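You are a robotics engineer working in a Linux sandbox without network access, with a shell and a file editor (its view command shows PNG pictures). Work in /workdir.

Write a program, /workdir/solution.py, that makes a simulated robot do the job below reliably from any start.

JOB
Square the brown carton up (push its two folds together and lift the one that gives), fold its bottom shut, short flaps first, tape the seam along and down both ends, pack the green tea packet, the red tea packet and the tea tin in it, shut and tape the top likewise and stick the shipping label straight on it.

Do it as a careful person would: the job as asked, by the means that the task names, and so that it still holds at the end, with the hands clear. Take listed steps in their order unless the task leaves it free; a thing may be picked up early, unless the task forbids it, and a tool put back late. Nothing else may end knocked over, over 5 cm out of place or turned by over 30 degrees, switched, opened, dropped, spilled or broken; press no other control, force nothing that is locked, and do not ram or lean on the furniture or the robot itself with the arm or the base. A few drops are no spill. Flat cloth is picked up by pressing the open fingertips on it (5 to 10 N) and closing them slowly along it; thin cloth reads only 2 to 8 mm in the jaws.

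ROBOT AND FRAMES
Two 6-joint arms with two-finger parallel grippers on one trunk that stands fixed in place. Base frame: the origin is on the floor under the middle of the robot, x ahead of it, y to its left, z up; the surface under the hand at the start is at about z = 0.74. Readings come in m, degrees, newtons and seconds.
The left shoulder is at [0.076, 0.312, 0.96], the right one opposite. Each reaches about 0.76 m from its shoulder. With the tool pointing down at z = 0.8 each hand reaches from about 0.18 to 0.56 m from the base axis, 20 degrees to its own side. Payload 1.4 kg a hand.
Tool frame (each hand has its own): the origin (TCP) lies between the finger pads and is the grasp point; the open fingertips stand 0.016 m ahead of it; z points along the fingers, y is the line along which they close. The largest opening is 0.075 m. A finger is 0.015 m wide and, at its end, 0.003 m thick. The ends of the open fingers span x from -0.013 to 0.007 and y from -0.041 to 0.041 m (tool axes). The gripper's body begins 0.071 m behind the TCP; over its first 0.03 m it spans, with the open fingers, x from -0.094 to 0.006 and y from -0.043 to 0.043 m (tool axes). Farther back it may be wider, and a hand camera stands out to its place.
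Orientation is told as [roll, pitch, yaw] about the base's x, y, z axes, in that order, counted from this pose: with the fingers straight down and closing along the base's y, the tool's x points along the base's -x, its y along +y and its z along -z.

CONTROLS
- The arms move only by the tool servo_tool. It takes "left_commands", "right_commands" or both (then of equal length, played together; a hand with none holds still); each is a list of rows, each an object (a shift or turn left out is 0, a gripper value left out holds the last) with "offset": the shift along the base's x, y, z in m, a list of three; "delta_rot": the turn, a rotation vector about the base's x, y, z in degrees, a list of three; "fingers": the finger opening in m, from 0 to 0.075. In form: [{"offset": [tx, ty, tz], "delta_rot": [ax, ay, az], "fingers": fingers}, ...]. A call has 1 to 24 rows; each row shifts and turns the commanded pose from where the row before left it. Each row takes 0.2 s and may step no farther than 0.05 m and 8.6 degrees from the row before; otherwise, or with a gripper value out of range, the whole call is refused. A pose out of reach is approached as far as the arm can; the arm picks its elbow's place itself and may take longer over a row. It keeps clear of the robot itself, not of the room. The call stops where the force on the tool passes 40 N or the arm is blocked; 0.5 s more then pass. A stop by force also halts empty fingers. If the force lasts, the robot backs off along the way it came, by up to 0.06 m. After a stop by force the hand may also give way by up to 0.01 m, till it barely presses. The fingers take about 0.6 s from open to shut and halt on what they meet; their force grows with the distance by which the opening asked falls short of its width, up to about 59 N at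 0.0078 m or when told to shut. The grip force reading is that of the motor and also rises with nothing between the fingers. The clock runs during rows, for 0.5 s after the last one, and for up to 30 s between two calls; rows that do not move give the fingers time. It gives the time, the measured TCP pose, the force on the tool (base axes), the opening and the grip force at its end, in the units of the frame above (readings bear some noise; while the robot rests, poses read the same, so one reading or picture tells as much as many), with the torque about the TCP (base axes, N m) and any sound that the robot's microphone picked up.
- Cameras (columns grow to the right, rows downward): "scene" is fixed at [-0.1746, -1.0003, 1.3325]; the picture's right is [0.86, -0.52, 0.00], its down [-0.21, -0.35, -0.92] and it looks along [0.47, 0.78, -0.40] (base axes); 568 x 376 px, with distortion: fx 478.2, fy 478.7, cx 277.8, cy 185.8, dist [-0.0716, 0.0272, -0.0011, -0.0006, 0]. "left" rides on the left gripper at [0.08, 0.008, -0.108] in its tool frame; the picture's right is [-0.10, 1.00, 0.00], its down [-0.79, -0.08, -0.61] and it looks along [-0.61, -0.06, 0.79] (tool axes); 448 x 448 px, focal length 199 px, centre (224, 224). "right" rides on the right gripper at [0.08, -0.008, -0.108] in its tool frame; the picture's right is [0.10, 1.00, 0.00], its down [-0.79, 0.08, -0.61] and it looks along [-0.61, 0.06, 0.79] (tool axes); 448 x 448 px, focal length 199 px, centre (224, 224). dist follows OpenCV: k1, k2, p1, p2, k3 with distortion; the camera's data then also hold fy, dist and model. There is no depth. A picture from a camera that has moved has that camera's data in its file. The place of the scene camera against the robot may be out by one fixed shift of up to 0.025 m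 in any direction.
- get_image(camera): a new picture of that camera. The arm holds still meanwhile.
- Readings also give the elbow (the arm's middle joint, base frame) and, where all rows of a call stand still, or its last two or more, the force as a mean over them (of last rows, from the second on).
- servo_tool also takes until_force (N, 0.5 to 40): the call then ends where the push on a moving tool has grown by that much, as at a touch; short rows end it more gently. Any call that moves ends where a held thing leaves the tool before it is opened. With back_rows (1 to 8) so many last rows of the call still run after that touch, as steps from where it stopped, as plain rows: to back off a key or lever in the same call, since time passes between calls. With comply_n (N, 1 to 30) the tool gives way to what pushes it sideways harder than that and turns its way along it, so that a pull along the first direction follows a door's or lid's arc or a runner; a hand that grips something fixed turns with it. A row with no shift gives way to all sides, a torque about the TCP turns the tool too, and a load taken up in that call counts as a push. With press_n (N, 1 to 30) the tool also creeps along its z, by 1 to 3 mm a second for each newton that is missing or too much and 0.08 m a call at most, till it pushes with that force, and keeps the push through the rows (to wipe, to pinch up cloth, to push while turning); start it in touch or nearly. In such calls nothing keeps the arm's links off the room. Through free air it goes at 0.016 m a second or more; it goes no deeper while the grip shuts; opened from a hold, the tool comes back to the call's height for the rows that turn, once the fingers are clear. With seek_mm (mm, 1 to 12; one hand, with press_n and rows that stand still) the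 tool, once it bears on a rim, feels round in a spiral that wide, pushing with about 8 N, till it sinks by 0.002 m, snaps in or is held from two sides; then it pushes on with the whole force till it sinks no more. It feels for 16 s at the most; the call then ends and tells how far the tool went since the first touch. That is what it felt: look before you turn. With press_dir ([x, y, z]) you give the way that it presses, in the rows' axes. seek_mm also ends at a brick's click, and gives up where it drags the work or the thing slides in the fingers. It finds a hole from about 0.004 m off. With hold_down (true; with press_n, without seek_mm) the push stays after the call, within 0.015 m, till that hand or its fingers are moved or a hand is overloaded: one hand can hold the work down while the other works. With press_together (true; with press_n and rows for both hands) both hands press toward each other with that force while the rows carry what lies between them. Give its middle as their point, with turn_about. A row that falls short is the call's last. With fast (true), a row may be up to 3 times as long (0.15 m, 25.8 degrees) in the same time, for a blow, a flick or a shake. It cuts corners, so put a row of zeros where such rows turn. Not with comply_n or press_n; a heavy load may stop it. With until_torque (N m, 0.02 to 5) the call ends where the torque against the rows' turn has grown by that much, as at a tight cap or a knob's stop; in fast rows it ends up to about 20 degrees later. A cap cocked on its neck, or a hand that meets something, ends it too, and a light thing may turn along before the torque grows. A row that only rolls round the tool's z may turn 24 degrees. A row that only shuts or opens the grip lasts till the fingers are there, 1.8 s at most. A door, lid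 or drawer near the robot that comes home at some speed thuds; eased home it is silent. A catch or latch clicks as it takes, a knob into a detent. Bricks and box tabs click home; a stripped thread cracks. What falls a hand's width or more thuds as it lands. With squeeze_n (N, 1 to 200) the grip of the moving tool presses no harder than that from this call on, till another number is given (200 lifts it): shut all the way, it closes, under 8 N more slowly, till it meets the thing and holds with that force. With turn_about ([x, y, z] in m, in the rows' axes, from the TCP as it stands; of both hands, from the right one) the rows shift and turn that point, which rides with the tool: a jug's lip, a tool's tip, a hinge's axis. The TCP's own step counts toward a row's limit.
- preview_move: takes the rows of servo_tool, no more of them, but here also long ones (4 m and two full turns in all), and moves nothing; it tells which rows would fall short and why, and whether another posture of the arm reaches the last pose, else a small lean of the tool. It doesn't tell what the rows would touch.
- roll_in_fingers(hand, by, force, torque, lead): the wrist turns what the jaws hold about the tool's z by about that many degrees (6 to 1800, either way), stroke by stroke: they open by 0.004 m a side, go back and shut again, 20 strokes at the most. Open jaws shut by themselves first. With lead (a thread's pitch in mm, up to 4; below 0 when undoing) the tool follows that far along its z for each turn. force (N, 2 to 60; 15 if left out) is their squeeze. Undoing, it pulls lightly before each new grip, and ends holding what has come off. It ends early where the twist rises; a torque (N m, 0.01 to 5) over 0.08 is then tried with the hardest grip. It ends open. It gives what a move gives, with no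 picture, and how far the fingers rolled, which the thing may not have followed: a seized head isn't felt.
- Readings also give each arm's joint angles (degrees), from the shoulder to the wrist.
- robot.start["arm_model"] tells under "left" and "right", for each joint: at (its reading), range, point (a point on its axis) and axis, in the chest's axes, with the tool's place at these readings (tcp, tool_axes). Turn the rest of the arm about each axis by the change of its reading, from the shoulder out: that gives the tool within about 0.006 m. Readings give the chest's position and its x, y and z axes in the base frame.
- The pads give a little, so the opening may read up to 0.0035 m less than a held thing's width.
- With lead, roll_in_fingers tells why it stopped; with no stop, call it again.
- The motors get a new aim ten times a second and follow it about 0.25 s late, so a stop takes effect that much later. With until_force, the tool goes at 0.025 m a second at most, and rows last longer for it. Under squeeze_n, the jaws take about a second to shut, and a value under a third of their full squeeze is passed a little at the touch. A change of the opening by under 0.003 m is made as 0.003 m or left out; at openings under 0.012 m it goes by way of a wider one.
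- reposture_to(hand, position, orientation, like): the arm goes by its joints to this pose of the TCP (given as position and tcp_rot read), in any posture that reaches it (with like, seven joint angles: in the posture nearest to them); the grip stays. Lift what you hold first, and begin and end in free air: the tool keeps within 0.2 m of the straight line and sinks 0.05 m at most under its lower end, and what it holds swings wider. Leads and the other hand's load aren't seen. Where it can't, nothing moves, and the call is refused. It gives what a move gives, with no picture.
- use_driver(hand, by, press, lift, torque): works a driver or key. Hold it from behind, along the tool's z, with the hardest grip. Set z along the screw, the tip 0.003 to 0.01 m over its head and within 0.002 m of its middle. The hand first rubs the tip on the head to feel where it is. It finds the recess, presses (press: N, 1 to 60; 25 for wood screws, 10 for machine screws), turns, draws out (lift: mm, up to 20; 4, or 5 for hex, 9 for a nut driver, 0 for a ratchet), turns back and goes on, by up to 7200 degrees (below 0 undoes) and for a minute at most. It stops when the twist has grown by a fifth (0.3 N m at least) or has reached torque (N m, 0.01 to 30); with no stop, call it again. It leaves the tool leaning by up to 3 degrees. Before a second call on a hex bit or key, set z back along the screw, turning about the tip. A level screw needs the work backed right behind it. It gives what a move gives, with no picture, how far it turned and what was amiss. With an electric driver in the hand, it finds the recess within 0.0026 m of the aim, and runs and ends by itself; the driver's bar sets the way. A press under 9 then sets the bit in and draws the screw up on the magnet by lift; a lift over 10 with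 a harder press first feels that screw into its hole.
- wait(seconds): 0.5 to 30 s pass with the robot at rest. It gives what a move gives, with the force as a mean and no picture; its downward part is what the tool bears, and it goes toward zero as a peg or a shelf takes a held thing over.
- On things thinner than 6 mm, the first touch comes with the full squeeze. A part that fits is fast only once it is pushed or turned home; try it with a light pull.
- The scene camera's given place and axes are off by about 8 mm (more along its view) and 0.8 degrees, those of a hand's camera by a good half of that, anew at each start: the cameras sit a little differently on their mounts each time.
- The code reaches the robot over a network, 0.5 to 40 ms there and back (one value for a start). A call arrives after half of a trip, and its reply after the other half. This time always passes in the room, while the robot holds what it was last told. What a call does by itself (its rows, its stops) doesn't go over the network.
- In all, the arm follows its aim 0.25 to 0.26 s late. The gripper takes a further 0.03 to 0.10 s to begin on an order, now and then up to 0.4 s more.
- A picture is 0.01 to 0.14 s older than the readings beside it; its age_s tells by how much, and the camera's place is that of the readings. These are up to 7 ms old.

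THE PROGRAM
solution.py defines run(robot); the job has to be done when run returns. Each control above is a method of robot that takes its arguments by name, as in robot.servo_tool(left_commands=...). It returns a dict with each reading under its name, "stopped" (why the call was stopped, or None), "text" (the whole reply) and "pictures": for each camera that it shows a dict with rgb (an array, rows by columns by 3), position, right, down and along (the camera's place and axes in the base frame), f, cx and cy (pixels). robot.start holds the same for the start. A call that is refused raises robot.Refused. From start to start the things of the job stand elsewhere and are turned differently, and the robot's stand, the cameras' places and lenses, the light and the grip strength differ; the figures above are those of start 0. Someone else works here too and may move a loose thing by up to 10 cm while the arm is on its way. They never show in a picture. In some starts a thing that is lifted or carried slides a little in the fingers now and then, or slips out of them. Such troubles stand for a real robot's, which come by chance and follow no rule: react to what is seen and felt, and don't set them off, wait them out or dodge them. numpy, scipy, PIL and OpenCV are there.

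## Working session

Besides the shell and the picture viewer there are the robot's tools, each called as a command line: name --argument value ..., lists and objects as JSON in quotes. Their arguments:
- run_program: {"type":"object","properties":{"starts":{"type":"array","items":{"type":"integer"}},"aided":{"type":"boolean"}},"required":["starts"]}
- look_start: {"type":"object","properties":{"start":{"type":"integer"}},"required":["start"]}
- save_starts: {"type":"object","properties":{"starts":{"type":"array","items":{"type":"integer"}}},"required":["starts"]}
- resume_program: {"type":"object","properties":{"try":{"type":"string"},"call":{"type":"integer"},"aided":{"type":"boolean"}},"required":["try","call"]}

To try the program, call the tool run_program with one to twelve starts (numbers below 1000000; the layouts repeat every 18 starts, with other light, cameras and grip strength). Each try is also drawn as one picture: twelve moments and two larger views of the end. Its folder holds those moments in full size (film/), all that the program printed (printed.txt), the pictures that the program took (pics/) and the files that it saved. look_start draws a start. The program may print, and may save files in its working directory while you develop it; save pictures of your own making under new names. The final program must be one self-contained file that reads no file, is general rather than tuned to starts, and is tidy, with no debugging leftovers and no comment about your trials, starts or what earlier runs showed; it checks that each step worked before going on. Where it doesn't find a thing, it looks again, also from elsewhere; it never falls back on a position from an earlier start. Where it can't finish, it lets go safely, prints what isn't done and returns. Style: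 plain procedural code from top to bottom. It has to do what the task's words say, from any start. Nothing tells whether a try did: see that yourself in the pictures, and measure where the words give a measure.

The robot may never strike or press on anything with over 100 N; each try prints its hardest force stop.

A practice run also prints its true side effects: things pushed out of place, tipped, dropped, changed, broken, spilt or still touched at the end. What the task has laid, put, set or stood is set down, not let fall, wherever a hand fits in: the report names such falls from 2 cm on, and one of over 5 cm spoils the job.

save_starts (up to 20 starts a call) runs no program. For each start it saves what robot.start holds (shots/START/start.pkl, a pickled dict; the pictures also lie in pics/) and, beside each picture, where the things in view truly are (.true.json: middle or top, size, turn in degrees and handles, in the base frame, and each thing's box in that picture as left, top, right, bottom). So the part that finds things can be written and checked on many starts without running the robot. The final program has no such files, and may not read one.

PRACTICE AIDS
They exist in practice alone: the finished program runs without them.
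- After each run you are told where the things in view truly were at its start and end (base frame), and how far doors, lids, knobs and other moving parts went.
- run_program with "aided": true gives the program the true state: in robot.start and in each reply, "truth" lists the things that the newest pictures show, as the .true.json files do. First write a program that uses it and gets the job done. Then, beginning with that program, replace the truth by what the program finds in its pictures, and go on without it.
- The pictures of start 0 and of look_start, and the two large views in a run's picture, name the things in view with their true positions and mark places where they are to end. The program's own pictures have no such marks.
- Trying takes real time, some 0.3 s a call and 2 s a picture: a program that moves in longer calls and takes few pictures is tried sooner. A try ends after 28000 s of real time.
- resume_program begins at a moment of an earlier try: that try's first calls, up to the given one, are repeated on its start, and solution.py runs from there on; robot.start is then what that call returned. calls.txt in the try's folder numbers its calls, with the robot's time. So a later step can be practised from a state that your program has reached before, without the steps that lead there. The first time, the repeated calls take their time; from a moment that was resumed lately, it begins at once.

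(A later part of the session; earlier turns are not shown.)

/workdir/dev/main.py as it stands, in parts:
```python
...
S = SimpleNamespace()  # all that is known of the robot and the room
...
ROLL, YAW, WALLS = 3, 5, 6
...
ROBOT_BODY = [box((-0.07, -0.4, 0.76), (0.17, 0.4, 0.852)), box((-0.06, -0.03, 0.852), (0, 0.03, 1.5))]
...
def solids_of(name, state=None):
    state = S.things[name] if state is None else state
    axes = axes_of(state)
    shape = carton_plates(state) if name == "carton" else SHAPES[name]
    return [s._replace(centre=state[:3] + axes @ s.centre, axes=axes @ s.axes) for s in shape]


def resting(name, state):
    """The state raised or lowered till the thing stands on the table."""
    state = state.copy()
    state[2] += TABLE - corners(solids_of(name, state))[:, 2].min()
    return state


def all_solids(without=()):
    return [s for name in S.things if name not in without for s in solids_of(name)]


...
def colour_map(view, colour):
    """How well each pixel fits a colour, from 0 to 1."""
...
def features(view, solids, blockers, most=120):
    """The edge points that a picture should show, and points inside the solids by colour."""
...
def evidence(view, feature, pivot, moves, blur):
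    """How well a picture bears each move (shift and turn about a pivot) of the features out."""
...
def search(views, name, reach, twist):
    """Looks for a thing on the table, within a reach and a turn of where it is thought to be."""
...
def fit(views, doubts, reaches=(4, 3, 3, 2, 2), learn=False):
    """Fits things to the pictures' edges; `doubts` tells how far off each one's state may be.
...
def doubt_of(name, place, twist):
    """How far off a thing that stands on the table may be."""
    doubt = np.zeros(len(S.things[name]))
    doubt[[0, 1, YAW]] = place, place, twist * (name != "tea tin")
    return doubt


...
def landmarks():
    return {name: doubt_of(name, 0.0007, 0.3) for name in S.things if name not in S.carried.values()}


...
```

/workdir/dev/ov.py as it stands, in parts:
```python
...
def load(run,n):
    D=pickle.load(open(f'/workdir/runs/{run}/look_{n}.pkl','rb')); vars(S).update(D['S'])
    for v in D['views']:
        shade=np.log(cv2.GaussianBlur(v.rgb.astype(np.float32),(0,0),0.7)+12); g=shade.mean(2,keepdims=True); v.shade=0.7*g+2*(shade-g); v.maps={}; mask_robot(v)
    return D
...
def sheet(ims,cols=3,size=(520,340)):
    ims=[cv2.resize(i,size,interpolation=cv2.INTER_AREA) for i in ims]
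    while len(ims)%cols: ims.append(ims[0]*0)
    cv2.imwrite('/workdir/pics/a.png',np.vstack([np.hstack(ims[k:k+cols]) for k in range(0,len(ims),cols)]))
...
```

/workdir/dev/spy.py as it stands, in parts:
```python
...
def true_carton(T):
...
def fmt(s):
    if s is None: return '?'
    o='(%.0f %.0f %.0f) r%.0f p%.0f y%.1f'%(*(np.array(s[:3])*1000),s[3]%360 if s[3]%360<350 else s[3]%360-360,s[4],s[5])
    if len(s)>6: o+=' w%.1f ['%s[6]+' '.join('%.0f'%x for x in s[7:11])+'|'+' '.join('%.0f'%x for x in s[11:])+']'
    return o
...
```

```bash
cd /workdir; cat src/5_survey.py; python dev/ov.py 076_start88:137
```

```text
# ---------------------------------------------------------------- the first look round

def begin(robot):
    S.robot, S.reply, S.heard, S.mount, S.taped, S.slots = robot, robot.start, "", {}, False, []
    S.calibration, S.things, S.carried, S.taken_from, S.gun_shift = np.zeros(40), {}, {}, {}, np.zeros(6)
    S.far, S.unknown = 0.56, [box((0.17, -2, 0), (2, 2, TABLE + 0.13))]
    S.tool = {hand: (FINGERTIP, EYE) for hand in SIDES}
    S.load = {hand: np.zeros((0, 4)) for hand in SIDES}
    S.opening, S.push = dict.fromkeys(SIDES, OPEN), dict.fromkeys(SIDES, 0 * Z)
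    S.sent, S.joints, S.bias, S.trend, S.aim = {}, {}, {}, {}, {}
    for hand in SIDES:
        resume_from_reading(hand)
        make_view(hand, robot.start["pictures"][hand])


# For each hand: the y of the spot to look at, and the joint angles to look from.
TOUR = {"right": [(-0.55, (-35, -15, 95, 65, 90, 0)), (-0.5, (5, 0, 90, 70, 60, 60)), (-0.3, (-20, -10, 100, 60, 110, -50)),
                  (-0.2, (30, 10, 80, 70, 70, 90)), (-0.1, (15, -15, 100, 55, 100, 0)), (-0.1, (40, 15, 85, 65, 80, -80))],
        "left": [(0.1, (0, -10, 95, 65, 70, 0)), (0.0, (-35, 10, 85, 65, 100, 80)), (0.0, (-15, 15, 80, 70, 70, -70)),
                 (-0.15, (-60, 0, 95, 55, 115, -20)), (-0.2, (-45, 25, 70, 60, 90, 40))]}


def tour():
    views = [snap(camera) for camera in ("scene", *SIDES)]
    for hand, stops in TOUR.items():
        park(OTHER[hand])
        for y, near in stops:
            views.append(glance(hand, np.array([0.44, y, TABLE]), 0.42, np.array(near)))
            if len(views) == 4:
                views.append(snap("scene"))
    park("left")
    return views + [snap("scene")]


def doubt_of(name, place, twist):
    """How far off a thing that stands on the table may be."""
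    doubt = np.zeros(len(S.things[name]))
    doubt[[0, 1, YAW]] = place, place, twist * (name != "tea tin")
    return doubt


def discover(name, views):
    """Looks for a thing where it was found before and all over the table. Gives how well the pictures bear it out."""
    tried = [(search(views, name, 0.012, 6), S.things[name])] if name in S.things else []
    if name == "carton":
        S.things[name] = np.r_[0.47, -0.2, TABLE + 0.006, 90, 0, 90, 2, np.zeros(8)]
    else:
        S.things[name] = np.array([0.47, -0.2, GUN_HEIGHT if name == "tape gun" else BOARD_TOP, 0, 0, 0])
    search(views, name, np.array([0.3, 0.55]), {"carton": 45, "tea tin": 0, "tape gun": 180, "feeder": 180}.get(name, 90))
    score, S.things[name] = max(tried + [(search(views, name, 0.012, 6), S.things[name])], key=lambda pair: pair[0])
    return score / len(views)


def recognise(views):
    """Finds the things in the pictures and calibrates the arms and the cameras by them."""
    S.calibration, S.information, S.things = np.zeros(40), np.diag(CALIBRATION_DOUBT ** -2), {}
    for view in views:
        place_camera(view)
    for hand in SIDES:
        calibrate_mount(hand, [view for view in views if view.camera == hand])
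    unlearned = S.calibration.copy(), S.information.copy()
    scores = {name: discover(name, [view for view in views if view.camera == "scene"]) for name in ("carton", "feeder") + ITEMS}
    S.things = {name: S.things[name] for name in scores if scores[name] >= min(0.8, max(scores.values()) - 0.15)}
    for slack in (0.015, 0.004, 0):
        for view in views:
            align(view, slack)
        S.calibration, S.information = unlearned
        found, _ = fit(views, {name: doubt_of(name, 0.05, 10) for name in S.things}, (6, 5, 4, 3, 3, 2), learn=True)
        if not slack:
            return found
        for view in views:
            view.error = np.zeros(6)
            place_camera(view)
        for name in ("carton", "feeder", "tape gun") + ITEMS:
            discover(name, views)
        for board, name, offset in (("tea board", "feeder", [-0.07, 0, 0]), ("gun board", "tape gun", [-0.14, 0.048, 0])):
            state = S.things[name]
            S.things[board] = np.r_[(state[:3] + axes_of(state) @ offset)[:2], TABLE, state[3:]]
            search(views, board, 0.045, 12)


def lay_out():
    """Notes the free stretch of the table between the two boards, and the place to work at."""
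    tea, gun = corners(solids_of("tea board")), corners(solids_of("gun board"))
    S.near, S.far = min(tea[:, 0].min(), gun[:, 0].min()), max(tea[:, 0].max(), gun[:, 0].max()) + 0.015
    S.right_end, S.left_end = gun[:, 1].max(), tea[:, 1].min()
    S.unknown = [box((S.near - 0.02, tea[:, 1].max() + 0.045, 0), (2, 2, TABLE + 0.065))]
    S.spot = np.array([max(min(0.42, S.far - 0.2), S.near + 0.075), S.left_end - 0.145, 0])
    S.taping_spot = np.minimum(S.spot, [1, max(-0.235, S.right_end + 0.17), 0])
    S.packing_spot = np.minimum(S.spot, [1, max(-0.285 + 0.65 * (S.spot[0] - 0.42), S.left_end - 0.25), 0])


def survey():
    found = recognise(tour())
    if min(found.values()) < 0.37:
        S.calibration, S.things = np.zeros(40), {}
        raise Trouble(f"the {min(found, key=found.get)} was not found")
    lay_out()


# ---------------------------------------------------------------- looking again

def best_state(views, name, states, parts):
    """The state at which the pictures bear these parts of a thing out best."""
    others, scores = all_solids([name]) + ROBOT_BODY, []
    for state in states:
        solids = solids_of(name, state)
        blockers = others + [solid for k, solid in enumerate(solids) if k not in parts]
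        scores.append(sum(evidence(view, features(view, [solids[k] for k in parts], blockers), state[:3], np.zeros((1, 6)), 3)[0]
                          for view in views))
    return states[int(np.argmax(scores))].copy()


def locate(views, name):
    """Finds a thing where it was thought to be, or farther off if it fits clearly better there."""
    before = S.things[name].copy()
    search(views, name, 0.13, 45 * (name != "tea tin"))
    far_score, far_state = search(views, name, 0.01, 4 * (name != "tea tin")), S.things[name]
    S.things[name] = before
    if search(views, name, 0.015, 5 * (name != "tea tin")) < far_score - 0.15:
        S.things[name] = far_state


def refine(views, name, guesses, flaps):
    """Fits a thing to the pictures, the carton with some of its flaps. Gives the share of edges found and the doubt left."""
    doubt, tried = doubt_of(name, 0.01, 3), []
    for guess in guesses:
        S.things[name] = guess.copy()
        tried.append((search(views, name, np.array([0.05, 0.09]), 15), S.things[name]))
    if tried:
        S.things[name] = max(tried, key=lambda pair: pair[0])[1]
    locate(views, name)
    for flap in flaps:
        states = np.repeat([S.things[name]], 30, 0)
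        states[:, flap] = np.linspace(-45, 100, 30)
        S.things[name] = best_state(views, name, states, [3 * ((flap - BOTTOM[0]) % 4) + 1 + (flap >= TOP[0])])
        doubt[flap] = 5
    doubt[2] = 0.002
    if name == "carton":
        doubt[WALLS] = 5
    found, unsure = fit(views, landmarks() | {name: doubt})
    if name == "carton":
        S.things[name] = resting(name, S.things[name])
    return found[name], unsure[name][:2].max()


def skewed(walls, share=0):
    """The carton's state at another angle of its walls. Its long walls take a share of the change."""
    state = S.things["carton"].copy()
    state[YAW] += share * (walls - state[WALLS]) * np.cos(np.radians(state[ROLL]))
    state[WALLS] = walls
    return resting("carton", state)


def measure(views, name, guesses, flaps):
    """Tells how unsure a thing's place stays. An untaped carton that fits badly may have been skewed."""
    found, unsure = refine(views, name, guesses, flaps)
    if name == "carton" and found < 0.42 and S.things[name][WALLS] > 45 and S.things[name][BOTTOM[0]] < 75:
        found, unsure = refine(views, name, [S.things[name]] + [skewed(walls, 0.6) for walls in range(35, 105, 7)], flaps)
    return unsure if found > 0.3 else np.inf


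def landmarks():
    return {name: doubt_of(name, 0.0007, 0.3) for name in S.things if name not in S.carried.values()}


def measure_grip(views, hand):
    """Fits a carried thing to the pictures, and notes how it lies in the fingers."""
    name = S.carried[hand]
    state, (_, tcp, tool) = S.things[name], arm(hand, read_joints(hand))
    shown = [(view, features(view, solids_of(name), all_solids([name]))) for view in views]
    spread = np.array([0.005, 0.002, 0.005, 2, 6, 2]) * np.kron(np.eye(2), tool)

    def score(moves, blur):
        unlikely = (np.linalg.solve(spread, moves.T) ** 2).sum(0)
        return sum(evidence(view, feature, tcp, moves, blur) for view, feature in shown) - 0.01 * unlikely

    slip = anneal(score, np.random.default_rng(0).normal(size=(1500, 6)) @ spread.T, np.array([0.001] * 3 + [0.5] * 3))[0]
    S.things[name] = state_of(tcp + slip[:3] + turn(slip[3:]) @ (state[:3] - tcp), turn(slip[3:]) @ axes_of(state))
    found, _ = fit(views, landmarks() | {name: np.array([0.004] * 3 + [1.5] * 3)})
    if found[name] > 0.3:
        use(hand, (S.things[name][:3] - tcp) @ tool, tool.T @ axes_of(S.things[name]))
    S.things[name] = state_of(*where(hand))


def look(name, guesses=(), flaps=(), within=0.002):
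    """Finds a thing again, if need be from elsewhere. Tells whether it and the hands stayed put."""
    before, points = S.things[name].copy(), corners(solids_of(name))
    wait(0.5)
    S.views = [snap(camera) for camera in ("scene", *SIDES) if camera == "scene" or camera in S.carried or in_field(camera, points)]
    if measure(S.views, name, guesses, flaps) < within:
        for hand in S.carried:
            if S.carried[hand] == "tape gun":
                measure_grip(S.views, hand)
        return np.linalg.norm(S.things[name][:2] - before[:2]) < 0.015 and abs(S.things[name][YAW] - before[YAW]) < 8
    for hand in sorted(set(SIDES) - set(S.carried), key=lambda hand: np.linalg.norm(FEET[hand] - before[:3])):
        S.things[name] = before.copy()
        S.views.append(glance(hand, points.mean(0), 0.35))
        if measure(S.views, name, guesses, flaps) < 1.5 * within:
            return False
    S.things[name] = before
    raise Trouble(f"the {name} was not found")


def approach(plan, leeway, name="carton", tools=None, within=0.002):
    """Takes the hands to the first moment of a plan, and plans anew by a last look from there."""
    for attempt in range(4):
        moments = plan()
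        turn_hands(moments, leeway, tools, [name] if name in GRIPPED else [])
        travel(moments[0])
        if look(name, within=within * (1 + attempt)):
            return plan()
    raise Trouble(f"the {name} does not stay where it is")


076_start88:137 0.0007428299565846028 (496 -158 814) r90 p0 y87.5 w70.6 [0 0 0 0|0 0 0 0] TRUE (427 -182 818) r90 p0 y85.3 w93.0 [nan 0 -0 0|nan 0 nan 0]
```

View /workdir/pics/a.png

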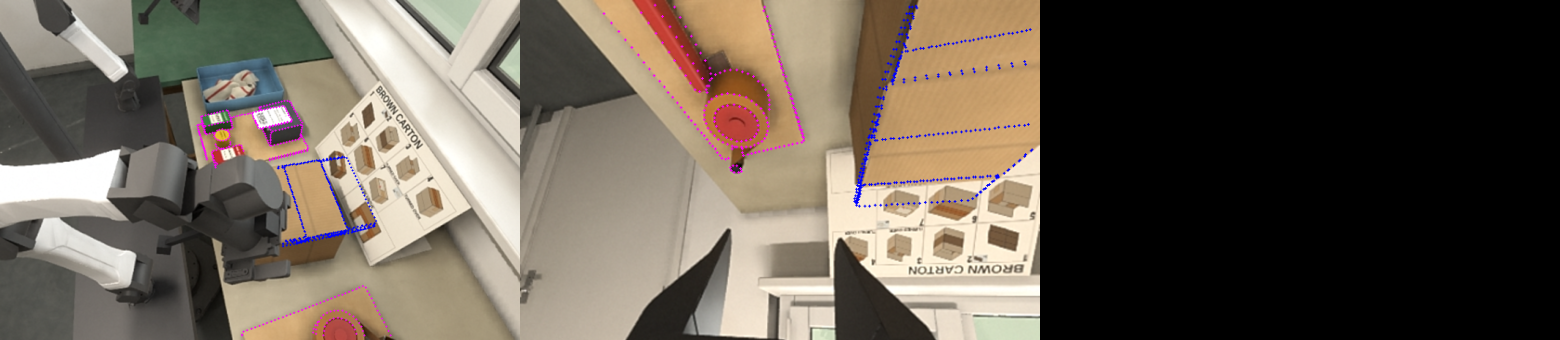

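```bash
cd /workdir; cat dev/ov.py; cat src/6_square.py; grep -n "look" runs/076_start88/notes.txt | head -40
```

```text
"""ov.py run:look[,run:look..] [refit]: overlay of the fitted things on the pictures of looks"""
import pickle,sys,cv2,numpy as np
sys.path.insert(0,'/workdir/dev')
from main import *
import spy
def load(run,n):
    D=pickle.load(open(f'/workdir/runs/{run}/look_{n}.pkl','rb')); vars(S).update(D['S'])
    for v in D['views']:
        shade=np.log(cv2.GaussianBlur(v.rgb.astype(np.float32),(0,0),0.7)+12); g=shade.mean(2,keepdims=True); v.shade=0.7*g+2*(shade-g); v.maps={}; mask_robot(v)
    return D
def draw(v,sc=1.25):
    im=cv2.resize(v.rgb[:,:,::-1],None,fx=sc,fy=sc,interpolation=cv2.INTER_CUBIC); sol=all_solids()
    for name in S.things:
        p=outline(solids_of(name))[0]
        for x,y in (project(v,p[in_sight(v,p,sol)])+0.5)*sc: cv2.circle(im,(int(x),int(y)),1,(255,0,0) if name=='carton' else (255,0,255),-1)
    return im
def sheet(ims,cols=3,size=(520,340)):
    ims=[cv2.resize(i,size,interpolation=cv2.INTER_AREA) for i in ims]
    while len(ims)%cols: ims.append(ims[0]*0)
    cv2.imwrite('/workdir/pics/a.png',np.vstack([np.hstack(ims[k:k+cols]) for k in range(0,len(ims),cols)]))
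if __name__=='__main__':
    ims=[]
    for a in sys.argv[1].split(','):
        D=load(*a.split(':')); r=measure(D['views'],*D['a']); print(a,r,spy.fmt(S.things[D['a'][0]]),'TRUE',spy.fmt(spy.true_carton(D['truth'])))
        ims+=[draw(v) for v in D['views'][:3]]
    sheet(ims)
# ---------------------------------------------------------------- squaring the carton up

ANY_WAY = [15 * X, 15 * Y, 30 * Z]  # the leeway of a hand that works with its shut fingertips
SET = 0.62  # the share of a bend that a fold keeps


def carton_axes():
    along = swing(X, Y, S.things["carton"][YAW])
    return S.things["carton"][:3].copy(), along, np.cross(along, Z)


def placed(point, yaw, roll=None):
    """The carton's state when it stands at another place."""
    state = S.things["carton"].copy()
    state[[0, 1, ROLL, YAW]] = point[0], point[1], state[ROLL] if roll is None else roll, yaw
    return resting("carton", state)


def lying(walls, slide=0):
    """The state of the carton on its side at another angle of the walls, its lowest wall slid along."""
    state, along = S.things["carton"].copy(), carton_axes()[1]
    state[:3] += WIDTH / 2 * (swing(-along, Z, walls) - swing(-along, Z, state[WALLS])) + slide * along
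    state[WALLS] = walls
    return resting("carton", state)


def drag_flat(goal):
    """Slides the flat carton under the fingertips of both hands to a place, square to the robot."""
    def pressing(state, rise, force):
        along = swing(X, Y, state[YAW])
        return {hand: Aim(np.r_[state[:2], TABLE + 0.012 + rise] + side * 0.08 * along, leaning(along, -side * 20, 12, side * 15), force, 0)
                for hand, side in SIDES.items()} | dict(carton=state)

    def plan():
        start, end = S.things["carton"].copy(), placed(goal, 90)
        return [pressing(start, 0.07, 0 * Z), pressing(start, 0.01, 0 * Z), pressing(start, 0, -5 * Z),
                pressing(end, 0, 2 * unit(end - start)[:3] * [1, 1, 0] - 5 * Z), pressing(end, 0, -4 * Z), pressing(end, 0.06, 0 * Z)]

    _, near, down, slide, rest, away = approach(plan, dict.fromkeys(SIDES, ANY_WAY))
    move(near)
    settle(*SIDES)
    move(down, slide, step=0.01)
    trim(SIDES, 0.8, Z)
    move(rest)
    move(away)


def stopping(walls, push, slide=0, lift=0):
    """The left fingertips stop the carton at its left fold. Also gives its right fold and the push there."""
    state, along = lying(walls, slide), carton_axes()[1]
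    half = WIDTH / 2 * swing(-along, Z, walls) - LENGTH / 2 * along
    foot = (state[:3] - half + 0.003 * along) * [1, 1, 0] + (TABLE + 0.002 + lift) * Z
    force = push * unit(half) if lift else 0.7 * push * (unit(half) @ along) * along - 5 * Z
    left = Aim(foot, leaning(along, np.interp(walls, [82, 87], [-26, -42]), 8, 20), force, 0)
    return dict(left=left, carton=state), state[:3] + half + lift / 2 * Z, -push * unit(half)


def push_at(walls):
    return np.interp(walls, [10, 15, 22, 30, 45, 60, 82], [24, 19, 15, 13, 11, 9, 7])


def squeezing(walls, push, drop):
    """The shut right fingertips reach below the right fold and push it toward the left one."""
    (moment, fold, force), along = stopping(walls, push), carton_axes()[1]
    lean, drop = walls / 3, drop + 0.0001 * walls
    tip = fold - drop * Z + (drop * np.tan(np.radians(lean - 8)) - 0.003 - CARD * walls / 90) * along
    return dict(moment, right=Aim(tip, leaning(along, lean, 8, -15), force, 0))


def cradling(walls, push, slide=0, lift=0):
    """The right fold lies in the open right jaws: one finger is beside it, the other on the upper wall."""
    (moment, fold, force), along = stopping(walls, push, slide, lift), carton_axes()[1]
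    axes = leaning(along, 18, 10, -8)
    drop = 0.07 * axes[2, 1] - CARD
    tip = fold - drop * Z + (drop * np.tan(np.radians(min(18, 90 - walls))) - CARD) * along
    return dict(moment, right=Aim(tip + 0.035 * axes[:, 1], axes, force, 0.07))


def beside_folds(moment):
    """The moments in which the hands come down beside the two folds."""
    left, right, along = moment["left"], moment["right"], carton_axes()[1]
    return [dict(left=Aim(left.point + 0.005 * along + rise * Z, left.axes, down * Z, 0),
                 right=right._replace(point=right.point - 0.012 * along - rise * right.axes[:, 2] + 0.004 * Z * (right.opening > 0)))
            for rise, down in ((0.07, 0), (0.014, 0), (0, -6))]


def come_down(plan, leeway):
    """Sets the hands beside the folds. The carton will slide up to the left one, so it is noted there."""
    _, near, down, *_ = approach(plan, leeway)
    move(near)
    settle(*SIDES)
    move(down, step=0.005)
    trim(["right"])
    along = carton_axes()[1]
    S.things["carton"][:3] += along * (0.005 + (where("left")[0] - down["left"].point) @ along)
    return plan()[3:]


def break_open():
    """Pushes the two folds together and lifts the right one, so that the carton stays a little open."""
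    walls = S.things["carton"][WALLS] if S.things["carton"][WALLS] > 5 else 2
    drop = min(WIDTH * np.sin(np.radians(walls)) + 0.001, 0.015)
    stages = [(2 + push / 7, push) for push in (4, 10, 16, 21, 26, 27)] if walls == 2 else [(walls, 4), (walls, 10)]
    stages += [(angle, push_at(angle)) for angle in (10, 15, 22, 30, 45, 60, 72, 82) if angle > walls]
    for moment in come_down(lambda: beside_folds(squeezing(walls, 0, drop)) + [squeezing(*stage, drop) for stage in stages],
                            {"left": [6 * X, 12 * Y, 15 * Z], "right": [20 * Y, 30 * Z]}):
        move(moment, step=0.01, stoppable=True)
        reached, along = moment["carton"][WALLS], carton_axes()[1]
        if abs((where("right")[0] - moment["right"].point) @ along) > 0.035:
            break
        trim(["right"], 0.7, along if reached < 25 else swing(-along, Z, reached))
    move(*[dict(right=squeezing(angle, 0, 0.02)["right"], carton=lying(angle)) for angle in (70, 55, 40, 25, 15) if angle < reached],
         dict(right=squeezing(min(reached, 15), -3, drop)["right"], carton=lying(min(reached, 15))), step=0.015)
    move(dict(left=shifted("left", 0.008 * Y + 0.004 * Z), right=shifted("right", -0.025 * Y)))
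    withdraw(SIDES, 0.07)


def crease():
    """Raises the walls beyond square and holds them there, so that they spring back to square."""
    def raise_walls(moments, lifted=False):
        for moment in moments:
            move(moment, step=0.012)
            trim(["right"], 0.7, swing(-along, Z, moment["carton"][WALLS]))
            if lifted:
                trim(["left"], 0.8, along)

    def bearing_down(angle, press):
        moment = cradling(angle, 0)
        return dict(right=moment["right"]._replace(force=along - press * Z), carton=moment["carton"])

    walls = S.things["carton"][WALLS]
    angles = [angle for angle in (22, 30, 45, 60, 72, 82) if angle > walls]
    leeway = {"left": ANY_WAY, "right": [20 * Y]}
    rising = come_down(lambda: beside_folds(cradling(walls, 0)) + [cradling(walls, 3)] + [cradling(angle, push_at(angle)) for angle in angles], leeway)
    along = carton_axes()[1]
    raise_walls(rising)

    # The left hand has to lean out of the wall's way, so the carton slides off the tea's board first.
    # Where the arm is too short for much of that, the hand pushes higher up, over the tea.
    reach = np.linalg.norm([S.aim["left"].point[0], S.left_end] - FEET["left"][:2])
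    gap, lift = (np.interp(reach, [0.54, 0.59], ends) for ends in ([0.11, 0.065], [0.012, 0.025]))
    slide = min(S.left_end - gap - S.aim["left"].point[1], 0)
    sliding = [cradling(82, 6, share * slide, lift) for share in (0, 0, 0.3, 0.6)]
    beyond = [cradling(angle, 6, share * slide, lift) for angle, share in ((84, 0.8), (87, 1), (93, 1), (99, 1))]
    for moments in (sliding, beyond):
        turn_hands(moments, leeway)
        raise_walls(moments, True)

    move(bearing_down(101, 18))
    move(dict(left=shifted("left", 0.01 * along + 0.003 * Z)))
    withdraw(["left"], 0.05)
    park("left")
    peak = np.clip(walls + (93 - walls) / SET, 102, 135)
    move(*[bearing_down(angle, press) for angle, press in zip(np.linspace(101, peak, 4)[1:], (15, 13, 13))], step=0.008)
    wait(50)
    S.bias["right"] *= 0.5
    move(*[bearing_down(angle, 3) for angle in np.linspace(peak, 92, 5)[1:]], step=0.008)
    move(dict(right=shifted("right", 0.025 * Z - 0.015 * along), carton=lying(90)))
    park("right")
    wait(8)


def look_at_walls():
    look("carton", [lying(angle) for angle in range(2, 125, 8)])


def open_a_little():
    look_at_walls()
    goal = np.array([min(S.spot[0], max(0.42, S.near + 0.045)), S.right_end + 0.023 + (LENGTH + WIDTH) / 2, 0])
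    for _ in range(3):
        miss = np.abs(S.things["carton"][[0, 1, YAW]] - [*goal[:2], 90])
        if S.things["carton"][WALLS] > 12 or np.all(miss < [0.025, 0.008, 4]):
            break
        drag_flat(goal)
        look("carton")
    if S.things["carton"][WALLS] < 15:
        break_open()
        look_at_walls()
    if S.things["carton"][WALLS] < 15:
        raise Trouble("the carton stays flat")


def square_up():
    if S.attempt:
        wait(10)
        open_a_little()
    if S.things["carton"][WALLS] < 82:
        crease()
        look_at_walls()
    if not 82 <= S.things["carton"][WALLS] < 105:
        raise Trouble("the carton is not square")


3:[48 110s]   look carton 0.6 sr 0.55 (387 -203 746) r90 p0 y93.4 w2.2 [0 0 0 0|0 0 0 0] TRUE (399 -201 746) r90 p0 y93.4 w2.0 [0 0 nan nan|nan 0 nan nan] cpu1
4:[54 120s]   look carton 0.5 slr 0.42 (387 -203 746) r90 p0 y93.5 w2.0 [0 0 0 0|0 0 0 0] TRUE (399 -201 746) r90 p0 y93.5 w2.0 [0 0 0 nan|0 0 0 nan] cpu1
5:[65 129s]   look carton 0.5 slr 0.39 (410 -194 746) r90 p0 y87.8 w1.9 [0 0 0 0|0 0 0 0] TRUE (422 -192 746) r90 p0 y87.7 w2.0 [0 0 0 nan|0 0 0 nan] cpu1
6:[71 134s]   look carton 0.5 slr 0.45 (411 -195 746) r90 p0 y87.1 w2.1 [0 0 0 0|0 0 0 0] TRUE (422 -192 746) r90 p0 y87.7 w2.0 [0 0 0 0|0 nan 0 nan] cpu1
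7:[97 162s]   look carton 0.5 slr 0.46 (417 -173 776) r90 p0 y88.4 w25.7 [0 0 0 0|0 0 0 0] TRUE (426 -171 776) r90 p-0 y88.2 w25.5 [0 nan 0 0|nan nan 0 nan] cpu3
9:[104 169s]   look carton 0.5 slr 0.39 (416 -172 776) r90 p0 y87.9 w25.7 [0 0 0 0|0 0 0 0] TRUE (426 -171 776) r90 p-0 y88.2 w25.5 [nan 0 0 0|0 0 0 -0] cpu1
10:[137 269s]   look carton 0.7 sr 0.31 (496 -158 814) r90 p0 y87.5 w70.6 [0 0 0 0|0 0 0 0] TRUE (427 -182 818) r90 p0 y85.3 w93.0 [nan 0 -0 0|nan 0 nan 0] cpu2
12:[142 283s]   look carton 0.7 slr 0.30 (496 -158 814) r90 p0 y87.4 w70.5 [0 0 0 0|0 0 0 0] TRUE (427 -182 818) r90 p-0 y85.4 w93.0 [nan 0 nan 0|nan 0 nan 0] cpu3
13:[148 296s]   look carton inf slr 0.29 (492 -191 818) r90 p0 y87.0 w91.7 [0 0 0 0|0 0 0 0] TRUE (427 -182 818) r90 p0 y85.5 w93.0 [nan 0 nan 0|1 0 -0 0] cpu2
14:[151 300s]   look carton 0.6 slrr 0.34 (491 -190 818) r90 p0 y85.9 w91.9 [0 0 0 0|0 0 0 0] TRUE (427 -182 818) r90 p0 y85.4 w93.0 [0 0 nan nan|1 0 -0 0] cpu2
15:[157 308s]   look carton 0.7 slr 0.38 (491 -191 818) r90 p0 y86.2 w92.1 [0 0 0 0|0 0 0 0] TRUE (427 -184 819) r90 p-0 y85.5 w92.0 [0 0 nan 0|nan 0 -0 0] cpu2
16:[187 401s]   look carton 0.7 sr 0.35 (475 -144 818) r90 p0 y104.2 w90.8 [0 0 0 0|0 0 0 0] TRUE (413 -157 818) r90 p0 y103.7 w93.0 [nan 0 nan -0|nan -0 nan -1] cpu3
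18:[192 406s]   look carton 0.7 slr 0.34 (475 -144 818) r90 p0 y104.5 w90.9 [0 0 0 0|0 0 0 0] TRUE (413 -157 818) r90 p0 y103.7 w93.0 [nan 0 nan -0|nan -0 nan -1] cpu2
19:[198 417s]   look carton inf slr 0.28 (474 -145 818) r90 p0 y100.7 w91.7 [0 0 0 0|0 0 0 0] TRUE (413 -157 818) r90 p0 y103.7 w93.0 [nan 0 -0 -0|nan -0 1 -1] cpu2
20:[201 422s]   look carton inf slrr 0.29 (476 -143 818) r90 p0 y102.6 w91.8 [0 0 0 0|0 0 0 0] TRUE (413 -157 818) r90 p0 y103.7 w93.0 [1 0 -0 -0|nan -0 1 -1] cpu2
21:[204 429s]   look carton inf slrrl 0.29 (475 -143 818) r90 p0 y101.9 w92.4 [0 0 0 0|0 0 0 0] TRUE (413 -157 818) r90 p0 y103.7 w93.0 [1 0 -0 -0|nan -0 1 -1] cpu3
23:[208 433s]   look carton 0.5 slr 0.43 (401 -160 818) r90 p0 y103.7 w92.5 [0 0 0 0|0 0 0 0] TRUE (413 -157 818) r90 p0 y103.7 w93.0 [1 0 -0 -0|nan -0 1 -1] cpu1
24:[214 443s]   look carton 0.5 slr 0.53 (401 -161 818) r90 p0 y103.7 w92.3 [0 0 0 0|0 0 0 0] TRUE (413 -157 818) r90 p0 y103.7 w93.0 [1 0 -0 -0|nan -0 1 -1] cpu1
25:[232 468s]   look carton 0.5 slr 0.49 (417 -99 865) r180 p0 y91.9 w86.7 [0 0 0 0|0 0 0 0] TRUE (427 -97 866) r180 p-0 y91.4 w87.0 [1 0 -0 -0|nan nan 1 -1] cpu2
26:[236 471s]   look carton 0.5 slr 0.48 (417 -99 865) r180 p0 y91.9 w86.9 [0 0 0 0|0 0 0 0] TRUE (427 -97 866) r180 p-0 y91.4 w87.0 [1 0 -0 -0|nan nan 1 -1] cpu1
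28:[243 483s]   look carton 0.5 slr 0.54 (416 -101 865) r180 p0 y91.3 w86.9 [0 0 0 0|0 0 0 0] TRUE (427 -97 866) r180 p-0 y91.4 w87.0 [1 0 -0 -0|nan nan 1 -1] cpu1
29:[262 516s]   look carton 0.7 slr 0.48 (417 -104 865) r180 p0 y91.3 w87.4 [0 0 81 80|0 0 0 0] TRUE (428 -99 866) r180 p-0 y91.5 w87.4 [-2 -2 81 80|0 1 1 -1] cpu1
31:[269 534s]   look carton 0.5 slr 0.50 (417 -103 865) r180 p0 y91.5 w87.6 [0 0 81 80|0 0 0 0] TRUE (428 -99 866) r180 p-0 y91.5 w87.4 [-2 -2 81 80|0 1 1 nan] cpu1
32:[313 592s]   look carton 0.7 slr 0.58 (417 -102 865) r180 p0 y92.0 w87.5 [52 51 88 88|0 0 0 0] TRUE (428 -97 866) r180 p0 y92.2 w87.5 [53 53 89 89|2 nan nan -1] cpu1
34:[318 596s]   look carton 0.7 slr 0.57 (417 -101 865) r180 p0 y92.2 w87.2 [52 51 88 88|0 0 0 0] TRUE (428 -97 866) r180 p0 y92.2 w87.5 [53 53 89 89|2 nan nan -1] cpu1
35:[324 604s]   look carton 0.5 slr 0.50 (417 -101 865) r180 p0 y92.2 w87.5 [52 51 88 88|0 0 0 0] TRUE (428 -98 866) r180 p-0 y92.2 w87.5 [53 53 89 89|nan nan 1 -1] cpu1
36:[338 620s]   look carton 0.6 slr 0.52 (413 -228 865) r180 p0 y122.4 w88.6 [52 51 88 88|0 0 0 0] TRUE (423 -224 866) r180 p-0 y122.4 w88.6 [53 53 88 88|1 1 1 -1] cpu1
37:[341 622s]   look tape gun 2.1 sl 0.66 (573 -537 777) r0 p0 y9.6 TRUE (433 -504 777) y5.0 t0 h[ 341. -529.  777.] cpu1
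38:[346 627s]   look tape gun 0.9 slr 0.69 (570 -545 777) r0 p0 y5.6 TRUE (433 -504 777) y5.0 t0 h[ 341. -529.  777.] cpu1
40:[363 643s]   look tape gun 0.9 slr 0.63 (569 -519 777) r0 p0 y16.9 TRUE (428 -508 777) y16.0 t0 h[ 343. -551.  777.] cpu1
41:[369 655s]   look tape gun 0.7 slr 0.63 (569 -518 778) r0 p0 y16.9 TRUE (428 -508 777) y16.0 t0 h[ 343. -551.  777.] cpu1
42:[386 682s]   look carton 0.7 slr 0.56 (412 -227 865) r180 p0 y122.3 w89.0 [52 51 88 88|0 0 0 0] TRUE (423 -224 866) r180 p0 y122.4 w88.6 [53 53 88 88|1 nan nan -1] cpu1
56:[436 757s]   look gun board 1.3 sr 0.75 (423 -511 740) r0 p0 y4.6 TRUE ? cpu0
59:[450 774s]   look carton 0.4 slr 0.49 (412 -220 865) r180 p0 y124.4 w89.8 [90 90 90 90|0 0 0 0] TRUE (422 -217 866) r180 p-0 y124.2 w89.7 [90 90 90 90|1 nan 1 -1] cpu1
64:[455 776s]   look carton 0.4 slr 0.49 (412 -219 865) r180 p0 y124.4 w89.8 [90 90 90 90|0 0 0 0] TRUE (422 -217 866) r180 p-0 y124.2 w89.7 [90 90 90 90|1 nan 1 -1] cpu1
65:[462 793s]   look carton 0.7 slr 0.42 (411 -220 865) r180 p0 y124.1 w90.1 [90 90 90 90|0 0 0 0] TRUE (422 -217 866) r180 p-0 y124.2 w89.7 [90 90 90 90|1 nan 1 -1] cpu1
66:[480 817s]   look carton 0.6 slr 0.48 (411 -204 818) r270 p0 y99.8 w89.8 [90 90 90 90|0 0 0 0] TRUE (422 -201 818) r270 p0 y100.2 w89.7 [90 nan 90 90|0 nan 1 -0] cpu1
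67:[486 822s]   look carton 0.5 slr 0.58 (411 -204 818) r270 p0 y100.4 w89.8 [90 90 90 90|0 0 0 0] TRUE (422 -201 818) r270 p0 y100.2 w89.7 [90 nan 90 90|0 1 1 -0] cpu1
68:[504 844s]   look carton 0.5 slr 0.50 (413 -203 792) r0 p0 y99.0 w90.0 [90 90 90 90|0 0 0 0] TRUE (422 -201 792) r0 p0 y98.7 w89.7 [nan nan 90 90|0 1 1 -0] cpu1
69:[508 846s]   look carton 0.5 slr 0.51 (413 -203 792) r0 p0 y99.0 w90.0 [90 90 90 90|0 0 0 0] TRUE (422 -201 792) r0 p0 y98.7 w89.7 [nan nan 90 90|0 1 1 -0] cpu1
```

```bash
cd /workdir; cat > dev/al.py <<'E'
import sys; sys.path.insert(0,'/workdir/dev')
from ov import *
for a in sys.argv[1].split(','):
    D=load(*a.split(':')); views=D['views']; name,guesses,flaps=D['a']
    T=spy.true_carton(D['truth']); before=S.things[name].copy()
    print(a,'before',spy.fmt(before),'TRUE',spy.fmt(T), len(guesses))
    for g in guesses:
        S.things[name]=g.copy(); sc=search(views,name,np.array([0.05,0.09]),15); print('  ',spy.fmt(g)[:40],'->',spy.fmt(S.things[name])[:40],round(sc,2))
    for dx in (-0.011,0.065):
        st=before.copy(); st[:7]=T[:7]; st[0]+=dx; S.things[name]=resting(name,st)
        per=[]
        sc=search(views,name,0.015,5)
        for v in views:
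            f=features(v,solids_of(name),all_solids([name])+ROBOT_BODY)
            per.append((round(evidence(v,(f[0],f[1],{}),st[:3],np.zeros((1,6)),2)[0],2),round(evidence(v,f,st[:3],np.zeros((1,6)),2)[0],2)))
        print(dx,round(sc,2),per,spy.fmt(S.things[name])[:40])
        d=doubt_of(name,0.01,3); d[2]=0.002; d[WALLS]=5
        print('   found',fit(views,landmarks()|{name:d})[0][name],spy.fmt(S.things[name])[:40])
E
python dev/al.py 076_start88:137,076_start88:142,076_start88:148,076_start88:187
```

```text
076_start88:137 before (416 -170 818) r90 p0 y87.9 w90.0 [0 0 0 0|0 0 0 0] TRUE (427 -182 818) r90 p0 y85.3 w93.0 [nan 0 -0 0|nan 0 nan 0] 16
   (413 -245 746) r90 p0 y87.9 w2.0 [0 0 0  -> (464 -275 746) r90 p0 y87.3 w2.0 [0 0 0  0.49
   (414 -244 756) r90 p0 y87.9 w10.0 [0 0 0 -> (475 -128 756) r90 p0 y76.8 w10.0 [0 0 0 0.64
   (414 -241 766) r90 p0 y87.9 w18.0 [0 0 0 -> (491 -138 766) r90 p0 y82.4 w18.0 [0 0 0 0.66
   (414 -237 776) r90 p0 y87.9 w26.0 [0 0 0 -> (491 -147 776) r90 p0 y78.9 w26.0 [0 0 0 0.67
   (414 -232 785) r90 p0 y87.9 w34.0 [0 0 0 -> (494 -138 785) r90 p0 y99.7 w34.0 [0 0 0 0.68
   (414 -226 793) r90 p0 y87.9 w42.0 [0 0 0 -> (490 -142 793) r90 p0 y99.0 w42.0 [0 0 0 0.68
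   (414 -218 801) r90 p0 y87.9 w50.0 [0 0 0 -> (477 -127 801) r90 p0 y86.0 w50.0 [0 0 0 0.83
   (415 -210 807) r90 p0 y87.9 w58.0 [0 0 0 -> (457 -135 807) r90 p0 y86.3 w58.0 [0 0 0 0.83
   (415 -201 812) r90 p0 y87.9 w66.0 [0 0 0 -> (493 -150 812) r90 p0 y89.7 w66.0 [0 0 0 0.97
   (415 -191 815) r90 p0 y87.9 w74.0 [0 0 0 -> (493 -161 815) r90 p0 y88.8 w74.0 [0 0 0 1.02
   (416 -181 818) r90 p0 y87.9 w82.0 [0 0 0 -> (490 -177 818) r90 p0 y85.9 w82.0 [0 0 0 0.92
   (416 -170 818) r90 p0 y87.9 w90.0 [0 0 0 -> (484 -191 818) r90 p0 y88.1 w90.0 [0 0 0 0.95
   (417 -160 818) r90 p0 y87.9 w98.0 [0 0 0 -> (486 -193 818) r90 p0 y87.3 w98.0 [0 0 0 0.92
   (417 -149 815) r90 p0 y87.9 w106.0 [0 0  -> (489 -203 815) r90 p0 y86.5 w106.0 [0 0  0.78
   (417 -140 812) r90 p0 y87.9 w114.0 [0 0  -> (501 -170 812) r90 p0 y91.8 w114.0 [0 0  0.68
   (418 -130 807) r90 p0 y87.9 w122.0 [0 0  -> (446 -217 807) r90 p0 y85.0 w122.0 [0 0  0.52
-0.011 0.94 [(np.float64(0.17), np.float64(0.46)), (np.float64(0.15), np.float64(0.45))] (416 -187 818) r90 p0 y86.0 w93.0 [0 0 0
   found 0.40243539734876455 (417 -185 818) r90 p0 y86.1 w92.9 [0 0 0
0.065 1.04 [(np.float64(0.17), np.float64(0.52)), (np.float64(0.11), np.float64(0.49))] (486 -187 818) r90 p0 y88.7 w93.0 [0 0 0
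   found 0.282896807911119 (490 -189 819) r90 p0 y87.1 w93.5 [0 0 0
076_start88:142 before (496 -158 814) r90 p0 y87.5 w70.6 [0 0 0 0|0 0 0 0] TRUE (427 -182 818) r90 p-0 y85.4 w93.0 [nan 0 nan 0|nan 0 nan 0] 16
   (493 -208 746) r90 p0 y87.5 w2.0 [0 0 0  -> (556 -120 746) r90 p0 y95.0 w2.0 [0 0 0  0.92
   (493 -207 756) r90 p0 y87.5 w10.0 [0 0 0 -> (547 -123 756) r90 p0 y94.7 w10.0 [0 0 0 0.89
   (494 -205 766) r90 p0 y87.5 w18.0 [0 0 0 -> (532 -127 766) r90 p0 y96.9 w18.0 [0 0 0 0.82
   (494 -201 776) r90 p0 y87.5 w26.0 [0 0 0 -> (523 -132 776) r90 p0 y95.1 w26.0 [0 0 0 0.78
   (494 -195 785) r90 p0 y87.5 w34.0 [0 0 0 -> (514 -137 785) r90 p0 y94.7 w34.0 [0 0 0 0.73
   (494 -189 793) r90 p0 y87.5 w42.0 [0 0 0 -> (494 -143 793) r90 p0 y99.5 w42.0 [0 0 0 0.76
   (495 -181 801) r90 p0 y87.5 w50.0 [0 0 0 -> (522 -130 801) r90 p0 y88.8 w50.0 [0 0 0 0.78
   (495 -173 807) r90 p0 y87.5 w58.0 [0 0 0 -> (513 -143 807) r90 p0 y87.0 w58.0 [0 0 0 0.84
   (495 -164 812) r90 p0 y87.5 w66.0 [0 0 0 -> (498 -151 812) r90 p0 y88.7 w66.0 [0 0 0 0.97
   (496 -154 815) r90 p0 y87.5 w74.0 [0 0 0 -> (506 -164 815) r90 p0 y87.1 w74.0 [0 0 0 1.04
   (496 -144 818) r90 p0 y87.5 w82.0 [0 0 0 -> (492 -178 818) r90 p0 y88.0 w82.0 [0 0 0 0.95
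   (497 -133 818) r90 p0 y87.5 w90.0 [0 0 0 -> (487 -191 818) r90 p0 y84.1 w90.0 [0 0 0 0.97
   (497 -123 818) r90 p0 y87.5 w98.0 [0 0 0 -> (485 -192 818) r90 p0 y88.4 w98.0 [0 0 0 0.89
   (498 -113 815) r90 p0 y87.5 w106.0 [0 0  -> (489 -203 815) r90 p0 y86.0 w106.0 [0 0  0.72
   (498 -103 812) r90 p0 y87.5 w114.0 [0 0  -> (519 -162 812) r90 p0 y88.0 w114.0 [0 0  0.65
   (498 -94 807) r90 p0 y87.5 w122.0 [0 0 0 -> (533 -160 807) r90 p0 y77.9 w122.0 [0 0  0.65
-0.011 0.93 [(np.float64(0.18), np.float64(0.45)), (np.float64(0.0), np.float64(0.0)), (np.float64(0.19), np.float64(0.49))] (414 -186 818) r90 p-0 y84.9 w93.0 [0 0 
   found 0.4329871839599133 (415 -185 819) r90 p-0 y85.2 w92.9 [0 0 
0.065 1.05 [(np.float64(0.16), np.float64(0.49)), (np.float64(0.0), np.float64(0.0)), (np.float64(0.12), np.float64(0.5))] (489 -190 818) r90 p-0 y89.6 w93.0 [0 0 
   found 0.2553180252922494 (489 -190 820) r90 p-0 y88.1 w93.2 [0 0 
076_start88:148 before (496 -158 814) r90 p0 y87.4 w70.5 [0 0 0 0|0 0 0 0] TRUE (427 -182 818) r90 p0 y85.5 w93.0 [nan 0 nan 0|1 0 -0 0] 0
-0.011 1.23 [(np.float64(0.22), np.float64(0.44)), (np.float64(0.09), np.float64(0.24)), (np.float64(0.17), np.float64(0.54))] (415 -184 818) r90 p0 y86.1 w93.0 [0 0 0
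   found 0.4830305764790609 (416 -185 818) r90 p0 y85.6 w92.8 [0 0 0
0.065 1.22 [(np.float64(0.04), np.float64(0.22)), (np.float64(0.14), np.float64(0.36)), (np.float64(0.19), np.float64(0.65))] (492 -191 818) r90 p0 y85.7 w93.0 [0 0 0
   found 0.3217456567224257 (491 -191 818) r90 p0 y85.5 w92.9 [0 0 0
076_start88:187 before (491 -183 818) r90 p0 y86.2 w90.0 [0 0 0 0|0 0 0 0] TRUE (413 -157 818) r90 p0 y103.7 w93.0 [nan 0 nan -0|nan -0 nan -1] 16
   (486 -258 746) r90 p0 y86.2 w2.0 [0 0 0  -> (495 -130 746) r90 p0 y66.1 w2.0 [0 0 0  0.39
   (487 -257 756) r90 p0 y86.2 w10.0 [0 0 0 -> (533 -218 756) r90 p0 y100.2 w10.0 [0 0  0.19
   (487 -255 766) r90 p0 y86.2 w18.0 [0 0 0 -> (497 -143 766) r90 p0 y68.5 w18.0 [0 0 0 0.39
   (487 -251 776) r90 p0 y86.2 w26.0 [0 0 0 -> (521 -130 776) r90 p0 y92.1 w26.0 [0 0 0 0.5
   (487 -245 785) r90 p0 y86.2 w34.0 [0 0 0 -> (513 -120 785) r90 p0 y92.5 w34.0 [0 0 0 0.61
   (488 -239 793) r90 p0 y86.2 w42.0 [0 0 0 -> (519 -136 793) r90 p0 y89.5 w42.0 [0 0 0 0.54
   (488 -232 801) r90 p0 y86.2 w50.0 [0 0 0 -> (520 -129 801) r90 p0 y88.1 w50.0 [0 0 0 0.52
   (489 -223 807) r90 p0 y86.2 w58.0 [0 0 0 -> (498 -144 807) r90 p0 y98.7 w58.0 [0 0 0 0.53
   (489 -214 812) r90 p0 y86.2 w66.0 [0 0 0 -> (471 -106 812) r90 p0 y105.2 w66.0 [0 0  0.71
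   (490 -204 815) r90 p0 y86.2 w74.0 [0 0 0 -> (478 -116 815) r90 p0 y103.5 w74.0 [0 0  0.68
   (491 -194 818) r90 p0 y86.2 w82.0 [0 0 0 -> (478 -135 818) r90 p0 y99.9 w82.0 [0 0 0 0.83
   (491 -183 818) r90 p0 y86.2 w90.0 [0 0 0 -> (474 -145 818) r90 p0 y103.0 w90.0 [0 0  0.9
   (492 -173 818) r90 p0 y86.2 w98.0 [0 0 0 -> (473 -147 818) r90 p0 y106.9 w98.0 [0 0  0.79
   (493 -163 815) r90 p0 y86.2 w106.0 [0 0  -> (478 -130 815) r90 p0 y105.5 w106.0 [0 0 0.63
   (493 -153 812) r90 p0 y86.2 w114.0 [0 0  -> (484 -124 812) r90 p0 y100.0 w114.0 [0 0 0.55
   (494 -144 807) r90 p0 y86.2 w122.0 [0 0  -> (485 -107 807) r90 p0 y104.0 w122.0 [0 0 0.51
-0.011 0.85 [(np.float64(0.15), np.float64(0.33)), (np.float64(0.19), np.float64(0.46))] (406 -162 818) r90 p0 y103.7 w93.0 [0 0 
   found 0.43527676888870387 (402 -162 820) r90 p0 y103.9 w92.2 [0 0 
0.065 0.94 [(np.float64(0.15), np.float64(0.43)), (np.float64(0.21), np.float64(0.47))] (470 -144 818) r90 p0 y105.1 w93.0 [0 0 
   found 0.33628580211819203 (475 -143 820) r90 p0 y104.4 w92.8 [0 0 
```

```bash
cd /workdir; cat > dev/cm.py <<'E'
import sys; sys.path.insert(0,'/workdir/dev')
from ov import *
ims=[]
for a in sys.argv[1].split(','):
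    D=load(*a.split(':'))
    for v in D['views'][:3]:
        ims.append(v.rgb[:,:,::-1].copy()); ims.append(np.dstack([(colour_map(v,'card').astype(np.float32)*255*(0.4+0.6*v.free)).astype(np.uint8)]*3))
sheet(ims,4,(400,270))
E
python dev/cm.py 076_start88:148,076_start88:187
```

```text
(no output)
```

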